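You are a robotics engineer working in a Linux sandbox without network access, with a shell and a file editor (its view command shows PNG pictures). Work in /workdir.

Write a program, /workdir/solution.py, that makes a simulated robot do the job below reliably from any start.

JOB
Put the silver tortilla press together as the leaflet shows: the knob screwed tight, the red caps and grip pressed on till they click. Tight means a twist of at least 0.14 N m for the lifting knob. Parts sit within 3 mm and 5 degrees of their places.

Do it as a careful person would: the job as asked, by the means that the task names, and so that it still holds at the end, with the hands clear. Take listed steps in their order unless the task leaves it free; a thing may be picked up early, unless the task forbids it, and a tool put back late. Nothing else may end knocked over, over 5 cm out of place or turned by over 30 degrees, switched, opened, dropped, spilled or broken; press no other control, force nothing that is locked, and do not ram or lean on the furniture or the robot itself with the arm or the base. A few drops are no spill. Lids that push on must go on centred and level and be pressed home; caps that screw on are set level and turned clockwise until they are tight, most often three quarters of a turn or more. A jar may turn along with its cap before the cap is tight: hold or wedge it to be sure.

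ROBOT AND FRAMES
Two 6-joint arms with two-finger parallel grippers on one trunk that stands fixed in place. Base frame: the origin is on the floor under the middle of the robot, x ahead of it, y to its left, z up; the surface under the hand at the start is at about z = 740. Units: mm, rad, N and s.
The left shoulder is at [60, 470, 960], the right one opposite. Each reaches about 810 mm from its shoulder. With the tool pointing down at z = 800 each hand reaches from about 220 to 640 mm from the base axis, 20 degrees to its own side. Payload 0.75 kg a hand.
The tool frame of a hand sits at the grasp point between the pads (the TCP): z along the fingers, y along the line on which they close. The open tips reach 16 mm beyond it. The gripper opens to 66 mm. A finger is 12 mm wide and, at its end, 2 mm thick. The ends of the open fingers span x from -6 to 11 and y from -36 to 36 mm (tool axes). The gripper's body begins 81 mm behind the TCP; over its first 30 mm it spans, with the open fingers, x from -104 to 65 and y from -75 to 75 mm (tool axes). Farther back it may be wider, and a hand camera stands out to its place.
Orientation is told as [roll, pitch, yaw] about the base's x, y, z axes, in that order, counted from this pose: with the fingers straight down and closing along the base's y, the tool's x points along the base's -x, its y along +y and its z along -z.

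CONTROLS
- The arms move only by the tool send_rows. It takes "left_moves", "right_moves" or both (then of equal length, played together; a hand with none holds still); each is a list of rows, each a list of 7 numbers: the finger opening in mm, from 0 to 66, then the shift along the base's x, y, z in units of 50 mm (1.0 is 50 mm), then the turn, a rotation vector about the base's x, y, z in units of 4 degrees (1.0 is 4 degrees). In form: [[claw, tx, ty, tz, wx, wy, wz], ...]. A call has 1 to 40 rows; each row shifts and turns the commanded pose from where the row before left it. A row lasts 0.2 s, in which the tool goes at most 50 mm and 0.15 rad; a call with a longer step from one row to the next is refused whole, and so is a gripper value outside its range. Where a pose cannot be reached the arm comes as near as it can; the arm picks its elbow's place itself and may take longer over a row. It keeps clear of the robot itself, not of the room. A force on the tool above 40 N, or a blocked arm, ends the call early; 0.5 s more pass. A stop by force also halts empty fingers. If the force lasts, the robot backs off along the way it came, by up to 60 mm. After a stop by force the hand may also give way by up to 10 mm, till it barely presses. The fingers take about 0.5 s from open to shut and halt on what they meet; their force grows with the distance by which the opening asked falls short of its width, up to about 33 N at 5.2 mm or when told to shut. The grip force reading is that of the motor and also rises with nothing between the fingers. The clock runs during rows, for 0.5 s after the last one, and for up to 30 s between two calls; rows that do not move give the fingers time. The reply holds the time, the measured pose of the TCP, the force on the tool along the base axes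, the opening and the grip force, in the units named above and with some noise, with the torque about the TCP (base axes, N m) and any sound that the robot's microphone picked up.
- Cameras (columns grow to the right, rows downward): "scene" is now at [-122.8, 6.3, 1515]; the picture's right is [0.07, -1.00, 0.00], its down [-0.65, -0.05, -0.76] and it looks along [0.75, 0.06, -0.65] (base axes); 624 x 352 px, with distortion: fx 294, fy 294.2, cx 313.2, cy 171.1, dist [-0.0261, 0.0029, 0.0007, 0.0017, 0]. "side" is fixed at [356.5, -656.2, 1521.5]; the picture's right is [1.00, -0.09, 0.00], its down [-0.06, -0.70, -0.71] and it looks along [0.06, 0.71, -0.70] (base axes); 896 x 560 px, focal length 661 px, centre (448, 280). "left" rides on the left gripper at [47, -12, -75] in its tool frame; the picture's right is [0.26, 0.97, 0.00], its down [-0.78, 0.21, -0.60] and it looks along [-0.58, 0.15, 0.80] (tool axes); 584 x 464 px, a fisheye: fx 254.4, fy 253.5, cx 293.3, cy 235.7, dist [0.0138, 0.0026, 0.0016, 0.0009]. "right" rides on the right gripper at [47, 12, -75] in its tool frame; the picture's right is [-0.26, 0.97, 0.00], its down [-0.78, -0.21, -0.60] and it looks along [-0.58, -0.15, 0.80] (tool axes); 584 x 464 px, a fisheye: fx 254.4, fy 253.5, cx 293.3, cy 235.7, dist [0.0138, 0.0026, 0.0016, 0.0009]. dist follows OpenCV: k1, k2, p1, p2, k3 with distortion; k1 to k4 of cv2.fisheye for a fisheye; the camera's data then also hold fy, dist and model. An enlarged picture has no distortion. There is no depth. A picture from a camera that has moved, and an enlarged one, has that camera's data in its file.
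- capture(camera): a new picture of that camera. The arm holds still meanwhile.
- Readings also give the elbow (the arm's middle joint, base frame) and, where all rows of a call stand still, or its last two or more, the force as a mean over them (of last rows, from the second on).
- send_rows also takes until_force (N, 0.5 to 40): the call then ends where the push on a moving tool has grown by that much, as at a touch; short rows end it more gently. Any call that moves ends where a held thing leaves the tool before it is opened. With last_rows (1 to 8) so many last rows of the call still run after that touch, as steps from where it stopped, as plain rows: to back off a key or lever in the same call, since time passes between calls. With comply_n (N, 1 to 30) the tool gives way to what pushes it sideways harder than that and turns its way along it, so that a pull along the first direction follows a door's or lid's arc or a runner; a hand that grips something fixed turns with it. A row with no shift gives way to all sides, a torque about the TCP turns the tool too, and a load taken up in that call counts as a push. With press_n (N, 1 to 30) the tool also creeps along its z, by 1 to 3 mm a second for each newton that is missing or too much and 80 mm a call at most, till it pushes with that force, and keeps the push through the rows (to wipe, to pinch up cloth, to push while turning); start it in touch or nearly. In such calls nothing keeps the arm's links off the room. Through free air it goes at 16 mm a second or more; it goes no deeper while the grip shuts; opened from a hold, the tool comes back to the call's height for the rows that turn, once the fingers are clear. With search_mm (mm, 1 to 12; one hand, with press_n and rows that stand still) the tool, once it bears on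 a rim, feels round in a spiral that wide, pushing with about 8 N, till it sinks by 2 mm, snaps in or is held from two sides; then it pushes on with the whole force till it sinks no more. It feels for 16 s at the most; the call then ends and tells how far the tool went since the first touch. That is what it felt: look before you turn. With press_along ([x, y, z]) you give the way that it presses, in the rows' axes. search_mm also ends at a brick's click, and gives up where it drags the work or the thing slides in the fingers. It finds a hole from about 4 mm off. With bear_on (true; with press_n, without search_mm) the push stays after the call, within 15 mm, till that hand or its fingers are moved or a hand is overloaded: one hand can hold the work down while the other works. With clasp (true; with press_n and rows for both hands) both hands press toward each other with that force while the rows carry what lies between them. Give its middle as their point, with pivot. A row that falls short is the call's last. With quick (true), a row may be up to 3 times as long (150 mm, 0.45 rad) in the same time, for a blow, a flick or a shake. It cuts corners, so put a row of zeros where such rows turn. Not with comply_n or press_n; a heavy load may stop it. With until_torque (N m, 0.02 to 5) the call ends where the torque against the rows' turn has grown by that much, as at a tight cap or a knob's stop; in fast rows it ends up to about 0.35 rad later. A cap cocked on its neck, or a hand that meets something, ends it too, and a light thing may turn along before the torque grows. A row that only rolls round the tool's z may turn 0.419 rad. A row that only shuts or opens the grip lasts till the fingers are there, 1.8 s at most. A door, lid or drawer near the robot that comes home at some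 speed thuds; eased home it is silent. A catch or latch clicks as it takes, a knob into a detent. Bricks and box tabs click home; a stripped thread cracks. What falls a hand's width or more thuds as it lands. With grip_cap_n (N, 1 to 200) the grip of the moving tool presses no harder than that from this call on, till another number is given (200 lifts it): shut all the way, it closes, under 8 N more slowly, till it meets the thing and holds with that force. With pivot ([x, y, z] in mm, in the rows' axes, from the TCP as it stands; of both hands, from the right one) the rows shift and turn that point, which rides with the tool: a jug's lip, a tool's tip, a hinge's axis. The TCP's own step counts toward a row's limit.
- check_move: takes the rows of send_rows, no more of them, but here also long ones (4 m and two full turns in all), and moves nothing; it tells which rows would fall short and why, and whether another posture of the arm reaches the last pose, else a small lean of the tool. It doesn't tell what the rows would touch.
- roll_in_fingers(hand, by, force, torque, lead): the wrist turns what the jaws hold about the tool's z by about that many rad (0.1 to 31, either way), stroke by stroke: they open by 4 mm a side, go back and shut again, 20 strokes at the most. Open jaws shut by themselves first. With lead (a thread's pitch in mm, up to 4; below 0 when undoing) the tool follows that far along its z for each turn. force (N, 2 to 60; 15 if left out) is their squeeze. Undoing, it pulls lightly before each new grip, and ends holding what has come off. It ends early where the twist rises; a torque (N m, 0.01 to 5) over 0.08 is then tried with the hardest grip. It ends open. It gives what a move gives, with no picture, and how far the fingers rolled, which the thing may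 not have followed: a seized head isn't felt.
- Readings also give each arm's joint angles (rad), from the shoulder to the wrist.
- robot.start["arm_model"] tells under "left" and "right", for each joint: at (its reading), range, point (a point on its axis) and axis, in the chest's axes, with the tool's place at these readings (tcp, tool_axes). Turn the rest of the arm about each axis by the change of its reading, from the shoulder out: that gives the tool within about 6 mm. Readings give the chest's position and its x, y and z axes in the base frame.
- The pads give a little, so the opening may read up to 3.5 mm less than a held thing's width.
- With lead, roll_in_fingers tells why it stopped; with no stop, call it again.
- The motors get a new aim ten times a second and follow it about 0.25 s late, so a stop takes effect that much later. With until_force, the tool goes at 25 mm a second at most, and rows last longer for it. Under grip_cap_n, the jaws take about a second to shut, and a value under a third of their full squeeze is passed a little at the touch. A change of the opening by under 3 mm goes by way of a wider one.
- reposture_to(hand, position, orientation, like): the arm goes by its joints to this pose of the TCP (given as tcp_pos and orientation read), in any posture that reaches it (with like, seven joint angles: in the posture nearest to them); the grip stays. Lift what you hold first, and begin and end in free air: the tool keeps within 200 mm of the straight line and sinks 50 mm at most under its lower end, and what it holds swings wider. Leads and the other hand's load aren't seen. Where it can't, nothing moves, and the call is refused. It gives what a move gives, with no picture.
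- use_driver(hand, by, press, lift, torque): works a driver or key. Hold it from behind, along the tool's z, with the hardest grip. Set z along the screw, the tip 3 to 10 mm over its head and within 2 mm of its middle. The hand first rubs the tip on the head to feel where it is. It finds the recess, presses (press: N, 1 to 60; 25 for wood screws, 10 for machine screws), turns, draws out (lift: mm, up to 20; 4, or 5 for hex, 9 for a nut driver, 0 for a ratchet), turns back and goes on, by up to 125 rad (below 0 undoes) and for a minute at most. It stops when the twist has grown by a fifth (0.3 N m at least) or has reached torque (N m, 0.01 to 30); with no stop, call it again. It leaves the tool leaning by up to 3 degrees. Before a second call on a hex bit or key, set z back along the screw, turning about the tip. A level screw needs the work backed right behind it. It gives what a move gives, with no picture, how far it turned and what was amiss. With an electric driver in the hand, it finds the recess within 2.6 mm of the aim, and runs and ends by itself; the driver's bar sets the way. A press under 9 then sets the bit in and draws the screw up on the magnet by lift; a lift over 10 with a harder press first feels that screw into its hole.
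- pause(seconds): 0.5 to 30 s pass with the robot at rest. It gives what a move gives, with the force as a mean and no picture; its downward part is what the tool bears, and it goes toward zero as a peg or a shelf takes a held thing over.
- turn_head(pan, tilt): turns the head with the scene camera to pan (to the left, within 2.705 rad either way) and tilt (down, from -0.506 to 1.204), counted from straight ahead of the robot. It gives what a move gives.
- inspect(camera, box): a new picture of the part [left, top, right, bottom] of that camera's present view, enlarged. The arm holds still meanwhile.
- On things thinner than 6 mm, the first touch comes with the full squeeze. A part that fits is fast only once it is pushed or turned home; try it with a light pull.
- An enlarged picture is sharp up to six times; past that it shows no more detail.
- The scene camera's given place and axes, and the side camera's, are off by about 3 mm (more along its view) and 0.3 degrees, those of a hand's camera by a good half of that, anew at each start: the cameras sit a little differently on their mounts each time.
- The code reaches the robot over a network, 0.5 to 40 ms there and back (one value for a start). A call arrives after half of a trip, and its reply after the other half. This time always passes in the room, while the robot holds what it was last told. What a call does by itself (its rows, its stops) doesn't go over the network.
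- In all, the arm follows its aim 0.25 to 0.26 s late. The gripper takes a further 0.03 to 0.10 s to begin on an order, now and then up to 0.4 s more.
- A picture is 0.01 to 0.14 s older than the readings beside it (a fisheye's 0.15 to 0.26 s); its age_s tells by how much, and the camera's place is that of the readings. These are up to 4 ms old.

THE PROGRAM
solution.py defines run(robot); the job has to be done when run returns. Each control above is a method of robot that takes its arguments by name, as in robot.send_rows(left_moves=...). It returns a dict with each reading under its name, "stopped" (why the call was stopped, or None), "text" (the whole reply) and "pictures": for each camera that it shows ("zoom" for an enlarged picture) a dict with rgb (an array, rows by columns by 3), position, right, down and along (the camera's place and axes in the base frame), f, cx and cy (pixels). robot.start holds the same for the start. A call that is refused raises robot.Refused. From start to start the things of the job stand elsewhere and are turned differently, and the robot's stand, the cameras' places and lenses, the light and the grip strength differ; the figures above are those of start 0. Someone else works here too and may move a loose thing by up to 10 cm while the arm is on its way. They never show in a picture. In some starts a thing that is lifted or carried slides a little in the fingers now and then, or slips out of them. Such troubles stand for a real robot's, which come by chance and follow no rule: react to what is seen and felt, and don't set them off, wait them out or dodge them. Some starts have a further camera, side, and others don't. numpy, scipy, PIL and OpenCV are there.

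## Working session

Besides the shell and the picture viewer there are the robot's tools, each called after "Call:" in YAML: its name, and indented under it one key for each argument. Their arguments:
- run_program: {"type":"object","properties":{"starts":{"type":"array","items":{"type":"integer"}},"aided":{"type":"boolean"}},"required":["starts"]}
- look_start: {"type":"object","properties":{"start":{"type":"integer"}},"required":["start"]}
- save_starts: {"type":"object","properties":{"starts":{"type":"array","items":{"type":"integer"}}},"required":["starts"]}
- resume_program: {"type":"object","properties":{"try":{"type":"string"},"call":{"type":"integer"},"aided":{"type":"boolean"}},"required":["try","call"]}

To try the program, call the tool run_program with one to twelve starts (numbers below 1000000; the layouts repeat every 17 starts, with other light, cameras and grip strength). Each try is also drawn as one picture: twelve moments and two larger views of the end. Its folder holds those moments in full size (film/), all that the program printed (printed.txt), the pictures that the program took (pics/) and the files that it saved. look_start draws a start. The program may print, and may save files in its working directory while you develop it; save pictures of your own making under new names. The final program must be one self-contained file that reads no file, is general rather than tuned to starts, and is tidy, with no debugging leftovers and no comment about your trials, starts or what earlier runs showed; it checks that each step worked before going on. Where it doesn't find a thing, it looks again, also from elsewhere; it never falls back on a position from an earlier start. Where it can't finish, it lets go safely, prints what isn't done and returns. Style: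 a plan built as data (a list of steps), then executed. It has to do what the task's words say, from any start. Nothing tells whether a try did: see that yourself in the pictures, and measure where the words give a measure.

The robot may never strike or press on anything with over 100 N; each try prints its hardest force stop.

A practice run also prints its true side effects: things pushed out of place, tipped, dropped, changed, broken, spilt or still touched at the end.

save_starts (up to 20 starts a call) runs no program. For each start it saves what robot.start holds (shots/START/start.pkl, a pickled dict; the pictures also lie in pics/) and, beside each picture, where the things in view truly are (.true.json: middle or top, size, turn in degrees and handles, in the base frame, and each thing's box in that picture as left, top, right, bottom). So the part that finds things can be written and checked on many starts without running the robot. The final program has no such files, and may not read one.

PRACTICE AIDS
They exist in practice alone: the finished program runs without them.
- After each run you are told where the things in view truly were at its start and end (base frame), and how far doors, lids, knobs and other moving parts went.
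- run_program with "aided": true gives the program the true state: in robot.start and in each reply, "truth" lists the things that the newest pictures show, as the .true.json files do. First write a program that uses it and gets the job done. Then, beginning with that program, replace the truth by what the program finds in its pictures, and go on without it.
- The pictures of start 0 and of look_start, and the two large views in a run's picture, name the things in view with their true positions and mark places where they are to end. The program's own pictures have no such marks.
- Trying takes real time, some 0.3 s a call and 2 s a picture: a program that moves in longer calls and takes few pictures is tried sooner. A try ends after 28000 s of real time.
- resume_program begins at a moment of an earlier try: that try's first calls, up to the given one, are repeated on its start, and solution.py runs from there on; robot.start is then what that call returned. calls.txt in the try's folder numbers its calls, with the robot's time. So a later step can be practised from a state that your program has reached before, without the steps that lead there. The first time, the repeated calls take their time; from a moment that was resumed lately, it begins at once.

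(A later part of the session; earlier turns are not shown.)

```bash
cd /workdir; cat src/k_geom.py src/k_cam.py src/k_solid.py src/k_kin.py
```

```text
from contextlib import suppress
from functools import cache

import cv2
import numpy as np
from scipy.spatial import ConvexHull
from scipy.spatial.distance import cdist
from scipy.spatial.transform import Rotation

X, Y, Z = np.eye(3)
DOWN = np.diag([-1.0, 1.0, -1.0])


def vec(*a):
    return np.array(a, float)


def unit(v):
    v = np.asarray(v, float)
    return v / (np.linalg.norm(v, axis=-1, keepdims=True) + 1e-12)


def norm(v):
    return float(np.linalg.norm(v))


def rot(w):
    x, y, z = w
    a = (x * x + y * y + z * z) ** 0.5
    if a < 1e-12:
        return np.eye(3)
    k = np.array([[0, -z, y], [z, 0, -x], [-y, x, 0]]) / a
    return np.eye(3) + np.sin(a) * k + (1 - np.cos(a)) * k @ k


def rotvec(R):
    return Rotation.from_matrix(R).as_rotvec()


def pose(R=None, p=(0, 0, 0)):
    T = np.eye(4)
    if R is not None:
        T[:3, :3] = R
    T[:3, 3] = p
    return T


def inv(T):
    return pose(T[:3, :3].T, -T[:3, :3].T @ T[:3, 3])


def apply(T, p):
    return np.asarray(p, float) @ T[:3, :3].T + T[:3, 3]


def shifted(T, d):
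    return pose(T[:3, :3], T[:3, 3] + d)


def back(T, distance):
    return shifted(T, -distance * T[:3, 2])


def between(A, B, share):
    return pose(rot(share * rotvec(B[:3, :3] @ A[:3, :3].T)) @ A[:3, :3], A[:3, 3] + share * (B[:3, 3] - A[:3, 3]))


def tool_frame(z, y):
    z = unit(z)
    y = unit(y - (y @ z) * z)
    return np.column_stack([np.cross(y, z), y, z])


def wrap(a):
    return (a + np.pi) % (2 * np.pi) - np.pi
class View:
    """A picture with its camera: projects points of the base frame and casts rays."""

    def __init__(self, pic):
        self.rgb = pic['rgb']
        self.height, self.width = self.rgb.shape[:2]
        u, _, vt = np.linalg.svd(np.column_stack([pic['right'], pic['down'], pic['along']]))
        self.T = pose(u @ vt, pic['position'])
        self.f = vec(pic['f'], pic.get('fy', pic['f']))
        self.c = vec(pic['cx'], pic['cy']) - 0.5
        self.model = pic.get('model') if pic.get('dist') is not None else None
        self.dist = np.array(pic['dist'], float) if self.model else None
        self.levels = {}

    def level(self, n, tone='any'):
        """The picture halved n times, as colours with the dark tones spread or as the strength of one tone."""
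        if (n, tone) not in self.levels:
            if n:
                image = cv2.pyrDown(self.level(n - 1, tone))
            elif tone == 'red':
                c = self.level(0)
                image = 1.5 * np.clip(c[..., 0] - np.maximum(c[..., 1], c[..., 2]), 0, 90)
            elif tone == 'dark':
                image = -1.5 * self.level(0).max(-1)
            else:
                image = 16 * np.sqrt(cv2.GaussianBlur(self.rgb.astype(np.float32), (0, 0), 0.8) + 8)
            self.levels[n, tone] = image
        return self.levels[n, tone]

    def edge_maps(self, n, tone):
        """For sixteen directions of an edge's normal, how much each pixel of a level looks like such an edge."""
        if ('edges', n, tone) not in self.levels:
            image = self.level(n, tone)
            gx, gy = (np.atleast_3d(cv2.Sobel(image, -1, k, 1 - k) / 8) for k in (1, 0))
            slopes = [np.cos(a) * gx + np.sin(a) * gy for a in np.arange(16, dtype=np.float32) * np.float32(np.pi / 8)]
            sizes = [np.linalg.norm(g, axis=-1) for g in slopes[:8]]
            maps = []
            for k, slope in enumerate(slopes):
                clean = np.maximum(sizes[k % 8] - 1.2 * sizes[(k + 4) % 8], 0) ** 2
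                clean *= tone == 'any' or slope[..., 0] < 0
                edge = clean / (clean + (25.0 if tone == 'any' else 100.0))
                maps.append(cv2.GaussianBlur(edge, (0, 0), 0.8) - 0.8 * cv2.GaussianBlur(edge, (0, 0), 5))
            self.levels['edges', n, tone] = np.array(maps)
        return self.levels['edges', n, tone]

    def pixels(self, q):
        """Pixels of points given in the camera's frame."""
        if self.model == 'fisheye':
            r = np.hypot(q[..., 0], q[..., 1]) + 1e-9
            t = np.arctan2(r, q[..., 2])
            k, t2 = self.dist, t * t
            xy = q[..., :2] * (t * (1 + t2 * (k[0] + t2 * (k[1] + t2 * (k[2] + t2 * k[3])))) / r)[..., None]
        else:
            xy = q[..., :2] / np.maximum(q[..., 2:], 1e-3)
            if self.model:
                k1, k2, p1, p2, k3 = self.dist
                x, y = xy[..., 0], xy[..., 1]
                r2 = np.minimum(x * x + y * y, 4.0)
                g = 1 + r2 * (k1 + r2 * (k2 + r2 * k3))
                xy = np.stack([x * g + 2 * p1 * x * y + p2 * (r2 + 2 * x * x),
                               y * g + p1 * (r2 + 2 * y * y) + 2 * p2 * x * y], -1)
        return xy * self.f + self.c

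    def project(self, p):
        return self.pixels(apply(inv(self.T), p))

    def rays(self, uv):
        xy = (np.asarray(uv, float) - self.c) / self.f
        if self.model == 'fisheye':
            td = np.linalg.norm(xy, axis=-1, keepdims=True) + 1e-9
            k, t = self.dist, td
            for _ in range(6):
                t2 = t * t
                t = td / (1 + t2 * (k[0] + t2 * (k[1] + t2 * (k[2] + t2 * k[3]))))
            q = np.concatenate([xy / td * np.sin(t), np.cos(t)], -1)
        else:
            q = np.concatenate([xy, np.ones(xy.shape[:-1] + (1,))], -1)
            for _ in range(6 if self.model else 0):
                q[..., :2] += xy - (self.pixels(q) - self.c) / self.f
        return unit(q) @ self.T[:3, :3].T

    def on_level(self, uv, z):
        d = self.rays(uv)
        return self.T[:3, 3] + d * ((z - self.T[2, 3]) / d[..., 2])[..., None]

    def inside(self, uv, margin=0):
        lit = self.model != 'fisheye' or np.linalg.norm(uv - self.c, axis=-1) < self.width / 2 - 6 - margin
        return lit & (uv >= margin).all(-1) & (uv <= vec(self.width, self.height) - 1 - margin).all(-1)

    def sample(self, image, uv):
        uv = uv.astype(np.float32)
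        return cv2.remap(image, uv[..., 0], uv[..., 1], cv2.INTER_LINEAR, borderMode=cv2.BORDER_REPLICATE)
def across(a):
    u = unit(np.cross(a, X if abs(a[0]) < 0.8 else Y))
    return u, np.cross(a, u)


class Solid:
    """A part as a union of convex hulls and turned pieces, with the edges that a camera sees of it."""

    def __init__(self, step, tone='any'):
        self.step, self.tone = step, tone
        self.hulls, self.rods, self.cones, self.rows = [], [], [], []

    def _edge(self, p, t, n1, n2, fillet, inner):
        """inner: weight of the edge where it is not on the outline."""
        tail = np.tile([fillet, inner], (len(p), 1))
        self.rows.append(np.hstack([p] + [np.broadcast_to(a, p.shape) for a in (t, n1, n2)] + [tail]))

    def hull(self, points, fillet=0.0, inner=1.0):
        h = ConvexHull(points)
        eq = h.equations
        self.hulls.append(eq[np.sort(np.unique(eq.round(3) + 0.0, axis=0, return_index=True)[1])])
        seen = {}
        for i, around in enumerate(h.neighbors):
            for j in around:
                if eq[i, :3] @ eq[j, :3] < 0.995:
                    pair = sorted((eq[i, :3], eq[j, :3]), key=lambda n: n @ (1.0, 0.37, 0.11))
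                    seen[tuple(sorted(set(h.simplices[i]) & set(h.simplices[j])))] = pair
        for (a, b), (n1, n2) in sorted(seen.items()):
            a, b = h.points[a], h.points[b]
            n = int(norm(b - a) / self.step + 0.63)
            if n:
                self._edge(a + np.outer((np.arange(n) + 0.5) / n, b - a), unit(b - a), n1, n2, fillet, inner)
        return self

    def box(self, xs, ys, zs, fillet=0.0, inner=1.0, T=np.eye(4)):
        return self.hull(apply(T, [(x, y, z) for x in xs for y in ys for z in zs]), fillet, inner)

    def prism(self, xs, outline, fillet=0.0, inner=1.0, T=np.eye(4)):
        return self.hull(apply(T, [(x, y, z) for x in xs for y, z in outline]), fillet, inner)

    def _circle(self, axis, r):
        u, v = across(axis)
        n = max(14, int(2 * np.pi * r / self.step + 0.37))
        a = (np.arange(n)[:, None] + 0.31) * 2 * np.pi / n
        return np.cos(a) * u + np.sin(a) * v, np.cos(a) * v - np.sin(a) * u

    def turned(self, origin, axis, profile):
        """profile: (height, radius, fillet, inner) of each corner, in rising height."""
        origin = np.array(origin, float)
        line = [(profile[0][0], 0.0)] + [c[:2] for c in profile] + [(profile[-1][0], 0.0)]
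        normals = [unit([a[1] - b[1], b[0] - a[0]]) for a, b in zip(line, line[1:])]
        for i, (h, r, fillet, inner) in enumerate(profile):
            out, along = self._circle(axis, r)
            n1, n2 = (n[0] * axis + n[1] * out for n in normals[i:i + 2])
            self._edge(origin + h * axis + r * out, along, n1, n2, fillet, inner)
        for a, b in zip(profile, profile[1:]):
            if b[0] > a[0]:
                self.rods.append([*origin, *axis, a[0], b[0], min(a[1], b[1]) - 0.25 * max(a[2], b[2])])
                self.cones.append((origin, axis, a, b))
        return self

    def rod(self, origin, axis, heights, r, fillet=0.0, inner=1.0):
        return self.turned(origin, axis, [(h, r, fillet, inner) for h in heights])

    def ring(self, centre, normal, r, inner=1.0):
        """A circle drawn on a face, such as the mouth of a hole."""
        out, along = self._circle(normal, r)
        self._edge(centre + r * out, along, normal, normal, 0.0, inner)
        return self

    def done(self):
        """Packs the pieces and drops the edges that are buried or lie flush in the union."""
        most = max([len(h) for h in self.hulls] + [1])
        self.planes = np.array([np.vstack([h] + [h[:1]] * (most - len(h))) for h in self.hulls]).reshape(-1, most, 4)
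        self.rods = np.array(self.rods).reshape(-1, 9)
        self.every = rows = np.vstack(self.rows)
        p, t, n1, n2 = (rows[:, i:i + 3] for i in (0, 3, 6, 9))
        mark = (n1 * n2).sum(1) > 0.9999
        probes = [p + 0.4 * n + 1.2 * np.cross(n, t) * np.sign((np.cross(n, t) * m).sum(1))[:, None]
                  for n, m in ((n1, n2), (n2, n1))]
        flush = np.any([self.depth(q - 0.8 * n) > 0 for q, n in zip(probes, (n1, n2))], 0)
        buried = self.depth(p + 0.5 * unit(n1 + n2)) > 0
        self.keep = ~buried & (mark | ~flush)
        self.edges = rows[self.keep]
        self.low, self.high = p.min(0), p.max(0)
        self.centre = (self.low + self.high) / 2
        self.radius = np.linalg.norm(p - self.centre, axis=1).max()
        return self

    def _radial(self, p):
        d = p[:, None] - self.rods[:, :3]
        h = (d * self.rods[:, 3:6]).sum(-1)
        return h, d - h[..., None] * self.rods[:, 3:6]

    def depth(self, p):
        """How deep the points lie in the part; outside, minus about their distance from it."""
        inside = [-(np.einsum('hkc,nc->nhk', self.planes[..., :3], p) + self.planes[..., 3]).max(-1)]
        h, out = self._radial(p)
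        inside.append(np.minimum(np.minimum(h - self.rods[:, 6], self.rods[:, 7] - h),
                                 self.rods[:, 8] - np.linalg.norm(out, axis=-1)))
        return np.hstack(inside).max(1)

    def hides(self, p, eye, shrink=0.45):
        """Whether the part lies between each point and the eye."""
        hidden = np.zeros(len(p), bool)
        if len(self.planes):
            flat = self.planes.reshape(-1, 4)
            a = (p @ flat[:, :3].T + flat[:, 3] + shrink).reshape(len(p), *self.planes.shape[:2])
            b = self.planes[..., :3] @ eye + self.planes[..., 3] + shrink
            t = a / (a - b + 1e-9)
            enter = np.where(a > 0, np.where(b > 0, 2.0, t), 0.0).max(-1)
            leave = np.where((a <= 0) & (b > 0), t, 1.0).min(-1)
            hidden |= (enter < leave).any(1)
        if len(self.rods):
            h, out = self._radial(p)
            h1, out1 = self._radial(eye[None])
            d = out1 - out
            a, b = (d * d).sum(-1) + 1e-9, (d * out).sum(-1)
            root = b * b - a * ((out * out).sum(-1) - (self.rods[:, 8] - shrink) ** 2)
            span = np.sqrt(np.maximum(root, 0))
            t0, t1 = ((self.rods[:, k] + s - h) / (h1 - h + 1e-9) for k, s in ((6, shrink), (7, -shrink)))
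            enter = np.maximum(np.maximum((-b - span) / a, np.minimum(t0, t1)), 0)
            leave = np.minimum(np.minimum((-b + span) / a, np.maximum(t0, t1)), 1)
            hidden |= (enter < leave).any(1)
        return hidden

    def outline(self, eye):
        """Edge points as seen from the eye, with tangents, weights and, on the outline, outward normals."""
        e = self.edges
        p, t, n1, n2, fillet = e[:, :3], e[:, 3:6], e[:, 6:9], e[:, 9:12], e[:, 12:13]
        look = unit(eye - p)
        f1, f2 = (n1 * look).sum(1), (n2 * look).sum(1)
        rim = (f1 * f2 < 0)[:, None]
        side = unit(np.cross(t, look))
        side *= np.sign((side * (n1 + n2)).sum(1))[:, None]
        core = p - fillet * (n1 + n2) / (1.0 + (n1 * n2).sum(1))[:, None]
        found = [np.hstack([core + fillet * np.where(rim, side, unit(n1 + n2)), t, side * rim,
                            np.where(rim, 1.0, e[:, 13:]) * (np.maximum(f1, f2) > 0.08)[:, None]])]
        for origin, axis, a, b in self.cones:
            n = int((b[0] - a[0] - a[2] - b[2]) / self.step + 0.63)
            if n < 1:
                continue
            d = eye - origin
            flat = d - (d @ axis) * axis
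            slope = (b[1] - a[1]) / (b[0] - a[0])
            c = (a[1] + slope * (d @ axis - a[0])) / (norm(flat) + 1e-9)
            h = a[0] + a[2] + (np.arange(n)[:, None] + 0.5) / n * (b[0] - a[0] - a[2] - b[2])
            u = unit(flat)
            w = vec(axis[1] * u[2] - axis[2] * u[1], axis[2] * u[0] - axis[0] * u[2], axis[0] * u[1] - axis[1] * u[0])
            for sign in (1, -1):
                out = c * u + sign * np.sqrt(max(1 - c * c, 0)) * w
                row = np.empty((n, 10))
                row[:, :3] = origin + h * axis + (a[1] + slope * (h - a[0])) * out
                row[:, 3:] = [*unit(axis + slope * out), *unit(out - slope * axis), abs(c) < 0.97]
                found.append(row)
        return np.vstack(found)
UPPER_ARM, FOREARM, HAND, ELBOW_BEND = 305.94, 300.0, 199.7, 0.1974
LIMITS = np.array([[-3.05, 3.05], [-1.81, 1.22], [0.2, 3.10], [-3.05, 3.05], [-1.83, 2.19], [-3.05, 3.05]])


class Chain:
    """Kinematics of one arm; q holds waist, shoulder, elbow, forearm roll, wrist pitch and wrist roll."""

    def __init__(self, side):
        self.sign = 1 if side == 'right' else -1
        self.shoulder = vec(60, -470 * self.sign, 960)

    def links(self, q):
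        """Elbow, wrist, forearm axes and tool pose."""
        waist = rot(Z * self.sign * q[0])
        elbow = self.shoulder + waist @ rot(Y * (q[1] + ELBOW_BEND)) @ Z * UPPER_ARM
        fore = waist @ rot(Y * (q[1] + q[2]))
        wrist = elbow + fore[:, 2] * FOREARM
        R = fore @ rot(Z * self.sign * q[3]) @ rot(Y * q[4]) @ rot(Z * self.sign * q[5])
        return elbow, wrist, fore, pose(R, wrist + R[:, 2] * HAND)

    def forward(self, q):
        return self.links(q)[3]

    def jacobian(self, q):
        elbow, wrist, fore, T = self.links(q)
        bend = fore @ rot(Z * self.sign * q[3]) @ Y
        axes = np.array([Z * self.sign, fore[:, 1], fore[:, 1], fore[:, 2] * self.sign, bend, T[:3, 2] * self.sign])
        points = np.array([self.shoulder, self.shoulder, elbow, wrist, wrist, wrist])
        return np.vstack([np.cross(axes, T[:3, 3] - points).T, axes.T])

    def stretch(self, T):
        return norm(T[:3, 3] - HAND * T[:3, 2] - self.shoulder)

    def leverage(self, T):
        """How far out from the shoulder the hand and its load weigh."""
        out = (T[:3, 3] - self.shoulder)[:2]
        return 0.4 * norm(out) + 0.6 * norm(out - HAND * T[:2, 2])

    def solve(self, T, margin=0.0):
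        """The postures that reach the pose, the joints that far within their limits."""
        w = T[:3, 3] - HAND * T[:3, 2] - self.shoulder
        d = norm(w)
        if not 120 < d < UPPER_ARM + FOREARM - 0.5:
            return []
        heading = np.arctan2(w[1], w[0])
        upper = np.arccos(w[2] / d) - np.arccos((UPPER_ARM ** 2 + d * d - FOREARM ** 2) / (2 * UPPER_ARM * d))
        fore = upper + np.arccos((d * d - UPPER_ARM ** 2 - FOREARM ** 2) / (2 * UPPER_ARM * FOREARM))
        M = (rot(Z * heading) @ rot(Y * fore)).T @ T[:3, :3]
        found = []
        for s in (1, -1):
            q = vec(self.sign * heading, upper - ELBOW_BEND, fore - upper + ELBOW_BEND,
                    self.sign * np.arctan2(s * M[1, 2], s * M[0, 2]), s * np.arccos(np.clip(M[2, 2], -1, 1)),
                    self.sign * np.arctan2(s * M[2, 1], -s * M[2, 0]))
            if (q > LIMITS[:, 0] + margin).all() and (q < LIMITS[:, 1] - margin).all():
                found.append(q)
        return found

    def near(self, T, q, margin=0.0):
        """The posture for the pose that lies next to q, or None."""
        found = [p for p in self.solve(T, margin) if np.abs(p - q)[3:].max() < 1.5]
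        return min(found, key=lambda p: norm(p - q)) if found else None
```

```bash
cd /workdir; cat src/k_fit.py src/k_arm.py src/k_parts.py
```

```text
class Frame:
    """A pose in its parent's frame, which a fit may change within a spread (mm and rad, its own axes)."""

    def __init__(self, T, spread=None, parent=None, solid=None):
        self.T, self.start, self.parent, self.solid = T.copy(), T.copy(), parent, solid
        self.spread = None if spread is None else np.repeat(spread, 6 // len(spread)).astype(float)
        self.score = self.count = 0.0

    @property
    def world(self):
        return self.T if self.parent is None else self.parent.world @ self.T

    def loose(self):
        above = [] if self.parent is None else self.parent.loose()
        return above + ([] if self.spread is None else [self])

    def moved(self):
        d = inv(self.start) @ self.T
        return np.r_[d[:3, 3], rotvec(d[:3, :3])]


def visible_edges(view, camera, body, blockers):
    """The body's edge points that the view shows: (points, tangents, outward normals, weights) in the camera."""
    eye = camera.world[:3, 3]
    T = body.world
    e = body.solid.outline(apply(inv(T), eye))
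    M = inv(camera.world) @ T
    q = apply(M, e[:, :3])
    e = e[(e[:, 9] > 0) & (q[:, 2] > 8) & view.inside(view.pixels(q), 4)]
    if body.solid.tone != 'any':
        e = e[np.abs(e[:, 6:9]).sum(1) + (e[:, 9] > 0.99) > 0]
    for other in [body] + [b for b in blockers if b is not body]:
        back = inv(other.world)
        if len(e):
            e = e[~other.solid.hides(apply(back @ T, e[:, :3]), apply(back, eye))]
    return apply(M, e[:, :3]), e[:, 3:6] @ M[:3, :3].T, e[:, 6:9] @ M[:3, :3].T, e[:, 9]


class Match:
    """Picture edges found across the edges of one body in one view."""

    def __init__(self, view, camera, body, blockers, reach):
        self.view, self.camera, self.body = view, camera, body
        q, t, out, self.weight = visible_edges(view, camera, body, blockers)
        self.local = apply(inv(body.world) @ camera.world, q)
        if not len(q):
            return
        self.uv = view.pixels(q)
        along = unit(view.pixels(q + 0.2 * t) - self.uv)
        self.normal = along[:, ::-1] * (1, -1)
        facing = np.sign(((view.pixels(q + 0.2 * out) - self.uv) * self.normal).sum(1))
        self.scale = view.f[0] / np.median(np.linalg.norm(q, axis=1))
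        step = max(0.6, reach * self.scale / 9)
        level = int(np.clip(np.log2(step) + 0.3, 0, 3))
        s = np.arange(-24, 25) * step
        image = view.level(level, body.solid.tone)
        centre = self.uv[:, None] + s[:, None] * self.normal[:, None]
        gap = max(1.5, step) * along[:, None]
        lanes = [view.sample(image, (centre + k * gap) / 2 ** level).reshape(len(q), len(s), -1) for k in (-1, 0, 1)]
        mean = sum(lanes) / 3
        slope = (mean[:, 2:] - mean[:, :-2]) / (2 * step / 2 ** level)
        g = np.linalg.norm(slope, axis=-1)
        crossing = np.linalg.norm(lanes[2] - lanes[0], axis=-1)[:, 1:-1] / (2 * max(1.5, step) / 2 ** level)
        clean = np.maximum(g - 1.2 * crossing, 0)
        if body.solid.tone != 'any':
            clean *= slope[..., 0] * facing[:, None] <= 0
        lo, mid, hi = g[:, :-2], g[:, 1:-1], g[:, 2:]
        peak = (mid > lo) & (mid >= hi)
        clean = clean[:, 1:-1] ** 2
        self.strength = peak * clean / (clean + 16.0)
        self.offset = s[2:-2] + step * np.clip(0.5 * (lo - hi) / np.minimum(lo - 2 * mid + hi, -1e-6), -0.5, 0.5)
        best = np.argsort(-self.strength, axis=1)[:, :10]
        self.strength, self.offset = (np.take_along_axis(a, best, 1) for a in (self.strength, self.offset))

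    def pull(self, reach):
        """For each point, the pixels to its likely edge and the trust in them."""
        q = apply(inv(self.camera.world) @ self.body.world, self.local)
        uv = self.view.pixels(q)
        gap = self.offset - ((uv - self.uv) * self.normal).sum(1)[:, None]
        sigma = max(reach * self.scale, 0.9)
        a = self.strength * np.exp(-0.5 * (gap / sigma) ** 2)
        total = a.sum(1) + 1e-9
        slope = np.stack([((self.view.pixels(q + 0.05 * e) - uv) * self.normal).sum(1) / 0.05 for e in (X, Y, Z)], 1)
        return (a * gap).sum(1) / total, self.weight * total / (total + 0.25), slope, sigma, a.max(1)

    def rows(self, slope, frames):
        p = apply(self.body.world, self.local)
        slope = slope @ self.camera.world[:3, :3].T
        J = np.zeros((len(p), 6 * len(frames)))
        for sign, chain in ((1, self.body.loose()), (-1, self.camera.loose())):
            for f in chain:
                T, i = f.world, 6 * frames.index(f)
                s = slope @ T[:3, :3]
                J[:, i:i + 6] += sign * np.hstack([s, np.cross(apply(inv(T), p), s)])
        return J


def adjust(matches, frames, reach):
    prior = np.concatenate([np.maximum(f.spread, 1e-5) for f in frames] + [[]]) ** -2.0
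    for _ in range(4 if frames else 0):
        H = np.diag(prior)
        g = -prior * np.concatenate([f.moved() for f in frames])
        for m in matches:
            gap, trust, slope, sigma, _ = m.pull(reach)
            J = m.rows(slope, frames)
            w = trust / (2.0 * sigma) ** 2
            H += (J.T * w) @ J
            g += (J.T * w) @ gap
        for f, d in zip(frames, 1.3 * np.linalg.solve(H, g).reshape(-1, 6)):
            f.T = f.T @ pose(rot(d[3:]), d[:3])


def loose_frames(shots, bodies):
    return list(dict.fromkeys(f for x in list(bodies) + [c for _, c in shots] for f in x.loose()))


def fit(shots, bodies, blockers=(), reach=6.0, finest=0.25):
    """Moves the loose frames till the bodies' edges lie on those of the (view, camera) shots; scores each body."""
    blockers = list(bodies) + list(blockers)
    while True:
        matches = [m for m in (Match(v, c, b, blockers, reach) for v, c in shots for b in bodies) if len(m.local)]
        adjust(matches, loose_frames(shots, bodies), reach)
        if reach <= finest:
            break
        reach = max(reach * 0.55, finest)
    for m in matches:
        m.count, m.hits = m.weight.sum(), m.weight @ m.pull(1.3 * reach)[4]
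    for b in bodies:
        b.count = sum(m.count for m in matches if m.body is b)
        b.score = sum(m.hits for m in matches if m.body is b) / (b.count + 3)
    return matches


def sweep_scores(view, camera, body, blockers, shifts, level, most=160):
    """How well the body's edges lie on the picture's for each of its shifts in the room."""
    q, t, out, weight = (a[::len(a) // most + 1] for a in visible_edges(view, camera, body, blockers))
    if len(q) < 8:
        return np.zeros(len(shifts))
    uv = view.pixels(q)
    normal = (view.pixels(q + 0.2 * t) - uv)[:, ::-1] * (1, -1)
    normal *= np.where(((view.pixels(q + 0.2 * out) - uv) * normal).sum(1) < 0, -1, 1)[:, None]
    way = np.rint(np.arctan2(normal[:, 1], normal[:, 0]) * 8 / np.pi).astype(int) % 16
    maps = view.edge_maps(level, body.solid.tone)
    uv = np.rint(view.pixels(q + (shifts @ camera.world[:3, :3])[:, None]) / 2 ** level).astype(int)
    u, v = np.clip(uv[..., 0], 0, maps.shape[2] - 1), np.clip(uv[..., 1], 0, maps.shape[1] - 1)
    return maps[way, v, u] @ weight / (weight.sum() + 3)


def grid(u, v, span, step):
    a = np.arange(-int(span / step + 0.5), int(span / step + 0.5) + 1) * step
    return (a[:, None, None] * u + a[None, :, None] * v).reshape(-1, 3)


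def seek(view, camera, body, blockers, span, turns):
    """Looks for the body within span mm of its pose and turned by one of the rotation vectors; gives the best match."""
    T, eye = body.world, Frame(camera.world)
    middle = apply(T, body.solid.centre)
    sight = middle - eye.T[:3, 3]
    scale = view.f[0] / max(norm(sight), 40)
    level = int(np.clip(np.log2(min(span / 10, body.solid.radius / 7) * scale) + 0.3, 0, 2))
    step = 1.4 * 2 ** level / scale
    deep = min(span / 2, 0.07 * norm(sight))
    shifts = np.vstack([grid(*across(unit(sight)), span, step) + k * deep * unit(sight) for k in (-1, 0, 1)])
    blockers, found = [b for b in blockers if b is not body], []
    for w in turns:
        trial = Frame(pose(rot(w) @ T[:3, :3], middle + rot(w) @ (T[:3, 3] - middle)), solid=body.solid)
        scores = sweep_scores(view, eye, trial, blockers, shifts, level) - 0.02 * (shifts ** 2).sum(1) / span ** 2
        for _ in range(2):
            i = scores.argmax()
            found.append((scores[i], shifted(trial.T, shifts[i])))
            scores[np.linalg.norm(np.cross(shifts - shifts[i], unit(sight)), axis=1) < 3 * step] = -1
    best = None
    for _, T in sorted(found, key=lambda x: -x[0])[:3]:
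        centre = Frame(pose(None, apply(T, body.solid.centre)), (8.0, 0.06))
        for m in fit([(view, eye)], [Frame(inv(centre.T) @ T, parent=centre, solid=body.solid)], blockers, 1.5 * step, 0.4):
            if best is None or m.body.score > best.body.score:
                best = m
    return best


def track(shots, bodies, blockers, spans):
    """Like fit, from a poorer guess: some bodies are first sought within their spans in each picture by itself."""
    matches = []
    for view, camera in shots:
        for body, span in spans.items():
            turns = [a * Z for a in ((0, -0.06, 0.06) if body.solid.radius > 60 else (0,))]
            m = seek(view, camera, body, list(bodies) + list(blockers), span, turns)
            if m is not None and m.body.score > 0.36 and m.count > 15:
                m.body, m.camera = body, camera
                matches.append(m)
    span = max(spans.values())
    for reach in (span, span / 2, span / 4, 3.0, 1.5):
        adjust(matches, loose_frames(shots, bodies), reach)
    return fit(shots, bodies, blockers, 2.0)
STIFFNESS = vec(150, 140, 200, 45, 100, 11) * 1e3
BAND = vec(2.5, 18.5, 5.5, 1.5, 2, 1) * 1e-3


class Arm:
    """One arm: keeps the commanded pose, and leads each joint by its friction and by what the tool is to
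    exert: a force (N) and a torque about the vertical (wring, N mm)."""

    def __init__(self, robot, side, reply):
        self.robot, self.side, self.chain = robot, side, Chain(side)
        self.claw, self.trim, self.clicked = 66.0, np.zeros(6), False
        self.exert, self.wring = np.zeros(3), 0.0
        self.read(reply)
        self.rest()

    def rest(self):
        """After a stop the robot aims at where the arm is."""
        self.aim, self.heading, self.lead = self.q.copy(), np.zeros(6), np.zeros(6)

    def read(self, reply):
        s = self.side
        self.reply = reply
        self.T = pose(Rotation.from_euler('xyz', reply[s + '_orientation']).as_matrix() @ DOWN, reply[s + '_tcp_pos'])
        self.q = np.delete(reply[s + '_joint angles'], 2)
        self.twist = -float(self.T[:3, 2] @ reply[s + '_wrist_torque'])
        self.width = reply[s + '_gripper_width']
        self.clicked |= any(sound in str(reply.get('heard')) for sound in ('snap', 'click'))

    def rows(self, aims):
        """The rows that take the command through the aims."""
        rows, T = [], self.chain.forward(self.aim + self.lead)
        for q in aims:
            self.aim, self.lead = q, np.r_[self.exert, self.wring * Z] @ self.chain.jacobian(q) / STIFFNESS
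            N = self.chain.forward(q + self.lead)
            d, w = N[:3, 3] - T[:3, 3], rotvec(N[:3, :3] @ T[:3, :3].T)
            rolls = norm(d) < 0.01 and norm(np.cross(w, N[:3, 2])) < 1e-5
            n = int(max(1, np.ceil(norm(d) / 49), np.ceil(norm(w) / (0.41 if rolls else 0.147))))
            rows += [[float(self.claw), *(d / n / 50).tolist(), *(np.degrees(w) / n / 4).tolist()]] * n
            T = N
        return rows

    def send(self, rows, **options):
        self.read(self.robot.send_rows(**{self.side + '_moves': rows}, **options))
        return self.reply

    def follow(self, path, still=0, touching=False, **options):
        """Plays a path of postures, one a row; tells whether it ran to its end."""
        turned_at, heading, aims = self.q.copy(), self.heading.copy(), []
        q, aim = self.q, self.aim
        for p in path:
            moves = np.abs(p - q) > 0.9e-3
            turned_at = np.where(moves & (np.sign(p - q) != heading), q, turned_at)
            heading = np.where(moves, np.sign(p - q), heading)
            aim = np.where(moves, p + BAND * heading + self.trim, aim)
            q = np.where(moves, p, q)
            aims.append(aim)
        if not self.play(aims + aims[-1:] * still, **options):
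            return False
        if not touching:
            moved = (self.q - turned_at) * heading > 2.2e-3
            lag = aim - self.trim - self.q
            self.trim = np.clip(self.trim + lag - np.where(moved, BAND * heading, np.clip(lag, -BAND, BAND)), -0.06, 0.06)
            heading = np.where(moved | (heading == self.heading), heading, 0)
        self.heading = heading
        return True

    def play(self, aims, **options):
        rows = self.rows(aims)
        for i in range(0, len(rows), 40):
            reply = self.send(rows[i:i + 40], **options)
            if reply['stopped'] or 'out of reach' in reply['text']:
                if not reply['stopped']:
                    self.resync()
                self.rest()
                return False
        return True

    def resync(self):
        """Sets the commanded pose to the measured one."""
        s, now = self.side, self.reply
        self.read(self.robot.reposture_to(hand=s, position=now[s + '_tcp_pos'], orientation=now[s + '_orientation'],
                                          like=now[s + '_joint angles']))

    def line(self, T, step=30.0, turn=0.12, start=None):
        """Postures along the straight way to a pose, or None where the arm cannot follow it."""
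        q = self.q if start is None else start
        A = self.chain.forward(q)
        d, w = T[:3, 3] - A[:3, 3], rotvec(T[:3, :3] @ A[:3, :3].T)
        n, path = int(max(1, np.ceil(norm(d) / step), np.ceil(norm(w) / turn))), []
        for k in range(1, n + 1):
            q = self.chain.near(between(A, T, k / n), q)
            if q is None:
                return None
            path.append(q)
        return path

    def sweep(self, postures, step=42.0, turn=0.135):
        """Postures along the way by the joints through the given ones, eased at both ends."""
        knots = [self.q] + list(postures)
        fine = np.vstack([self.q] + [np.linspace(a, b, 13)[1:] for a, b in zip(knots, knots[1:])])
        poses = [self.chain.forward(q) for q in fine]
        cost = [max(norm(b[:3, 3] - a[:3, 3]) / step, norm(rotvec(b[:3, :3] @ a[:3, :3].T)) / turn,
                    np.abs(p - q).max() / 0.25, 1e-6) for a, b, p, q in zip(poses, poses[1:], fine, fine[1:])]
        s = np.r_[0, np.cumsum(cost)]
        speed = np.r_[0.45, np.ones(max(0, int(np.ceil(s[-1] - 0.9)))), 0.45]
        at = np.cumsum(speed) / speed.sum() * s[-1]
        return list(np.column_stack([np.interp(at, s, fine[:, j]) for j in range(6)]))

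    def settle(self, q, within=1.0, point=(0, 0, 0), tries=4):
        """Corrects the posture till a point of the tool is read within so many mm of its place.

        Small errors are made up without the shoulder, which has the most friction."""
        for _ in range(tries):
            J = self.chain.jacobian(q)
            J = np.vstack([J[:3] + np.cross(J[3:].T, self.T[:3, :3] @ point).T, 45 * J[3:]])
            e = J @ (q - self.q)
            if norm(e) < 1.2 * within:
                break
            step = q - self.q
            if abs(step[1]) < 0.008:
                J[:, 1] = 0
                step = np.linalg.solve(J.T @ J + 150 * np.eye(6), J.T @ e)
            self.follow([self.q + 0.85 * step], still=1)

    def roll(self, angle, step, **options):
        """Turns the last joint alone, clockwise as seen along the tool, to the angle."""
        goal = np.r_[self.aim[:5], self.chain.sign * angle]
        return self.play(np.linspace(self.aim, goal, int(norm(goal - self.aim) / step) + 2)[1:], **options)

    def relax(self):
        """Stops pushing on whatever is touched."""
        self.exert, self.wring = np.zeros(3), 0.0
        self.play([self.q + self.trim] * 2)
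        self.heading = np.zeros(6)

    def grip(self, claw, **options):
        self.claw = claw
        if self.send([[float(claw), 0, 0, 0, 0, 0, 0]], **options)['stopped']:
            self.rest()
TABLE, BOARD_TOP = 740.0, 752.0
FORK, HINGE_Z, PIVOT_Z, DISC_Z = 110.0, 44.0, 80.0, 26.0
STUD = vec(-47.1, -35.1, 11.2)


def turn(degrees):
    return pose(rot(Z * np.radians(degrees)))


def base_solid():
    """Origin under the middle of the disc; the low fork lies along +y, the tall one along -y."""
    s = Solid(3.0).rod((0, 0, 0), Z, (16.5, DISC_Z), 86, 0.3)
    for end, height, gap in ((1, HINGE_Z, 16.3), (-1, PIVOT_Z, 8.3)):
        ear = (end * (FORK - 13), end * (FORK + 13))
        s.box((-24.2, 24.2), (end * 70, end * (FORK - 11)), (12, 24), 1.1, 0.3)
        s.box((-24.2, 24.2), ear, (12, height - 11), 1.1, 0.5)
        for k in (-1, 1):
            s.box((k * gap, k * 24.2), ear, (height - 14, height), 1.1, 0.5)
            s.rod((0, end * FORK, height), X, sorted((k * gap, k * 24.2)), 13, 1.1, 0.6)
            s.ring(vec(k * 24.2, end * FORK, height), k * X, 5.8).ring(vec(k * gap, end * FORK, height), -k * X, 5.8)
            lug = [(80.6, 25), (80.6, 27.7), (83.6, 30.7), (85.6, 30.7), (85.6, 25)]
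            s.prism((-12, 12), lug, 0.3, 0.4, turn(90 - 90 * end + 50 * k))
            s.turned((k * 56, end * 56, 0), Z, [(0, 9, 0.3, 1), (3, 9, 0, 1), (16.5, 8, 0, 0)])
    return s.done()


def lower_solid():
    """Origin under the middle of the disc; the tabs stand on the x axis."""
    s = Solid(3.0).rod((0, 0, 0), Z, (0, 5), 80, 0.4, 0.6)
    for k in (-1, 1):
        s.box((k * 70, k * 103.1), (-14, 14), (0, 5), 0.5, 0.4)
        s.box((k * 91, k * 103.1), (-14, 14), (4, 27.7), 2.4, 0.4)
    return s.done()


def upper_solid():
    """Origin under the middle of the disc; the rib runs along y to the knuckle."""
    s = Solid(3.0).turned((0, 0, 0), Z, [(0, 80, 0.8, 0.5), (6.6, 80, 2.3, 0.4)])
    s.prism((-5.8, 5.8), [(-74.1, 5.6), (-74.1, 30), (-65.5, 40), (35, 40), (71.7, 14), (71.7, 5.6)], 1, 0.6)
    s.box((-16.1, 16.1), (71, 105.4), (4.7, 15.2), 1.2, 0.5).rod((0, 110.4, 11.7), X, (-16, 16), 10.9, 0.5, 0.7)
    for k in (-1, 1):
        s.ring(vec(k * 16, 110.4, 11.7), k * X, 5.8)
    s.rod(STUD * (1, 1, 0), Z, (5.6, STUD[2]), 11, 0.2, 1)
    return s.turned(STUD, Z, [(-1, 3, 0, 0), (10.9, 3, 0, 0.5), (11.9, 2, 0, 0.5)]).done()


def lever_solid():
    """Origin in the eye, whose hole runs along x; the bar runs along y to the tang."""
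    s = Solid(2.5).rod((0, 0, 0), X, (-8, 8), 10.9, 0.5, 0.7).box((-6.9, 6.9), (7, 164.5), (-6.9, 6.9), 1.0, 0.5)
    for k in (-1, 1):
        s.ring(vec(k * 8, 0, 0), k * X, 5.8)
    return s.turned((0, 0, 0), Y, [(163.5, 5.5, 0, 0), (198.5, 5.5, 0, 0.5), (200, 4, 0, 0.5)]).done()


def pin_solid():
    """This and the other round parts have their origin at the end that goes on first, and z towards the other end."""
    s = Solid(1.6).turned((0, 0, 0), Z, [(0, 2.8, 0, 0.3), (1.5, 4, 0, 0.3), (61, 4, 0, 0)])
    return s.rod((0, 0, 0), Z, (60, 80), 10.9, 0.6, 0.2).done()


def cap_solid():
    return Solid(1.6, 'red').turned((0, 0, 0), Z, [(0, 10.9, 0.8, 0), (18, 10.9, 1.75, 0)]).done()


def grip_solid():
    return Solid(2.0, 'red').turned((0, 0, 0), Z, [(0, 11.75, 0.8, 0), (78, 12.25, 6, 0)]).done()


def knob_solid():
    s = Solid(1.6, 'dark').rod((0, 0, 0), Z, (0, 16), 9, 0.5, 0)
    return s.turned((0, 0, 0), Z, [(15, 14.8, 1, 0), (27, 14.8, 2.7, 0)]).done()


def finger_solid(k):
    """The space that one finger of the shut hand hides, in the tool's frame."""
    corners = ((-6.5, 19, 4), (8, 19, 4), (-31, -50, 21), (27, -45, 21))
    s = Solid(20.0).hull([(x, k * ((17 - z) * 0.085 + y), z) for x, z, thick in corners for y in (-1.2, thick)])
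    return s.box((-36, 30), (k * 4, k * 32), (-75, -48)).done()


def palm_solid():
    s = Solid(50.0).box((-26, 34), (-77, 77), (-104, -79)).box((-112, -20), (-25, 25), (-148, -97))
    return s.rod((0, 0, 0), Z, (-235, -100), 38).done()


def block(xs, ys, zs):
    return Solid(300.0).box(xs, ys, zs).done()
```

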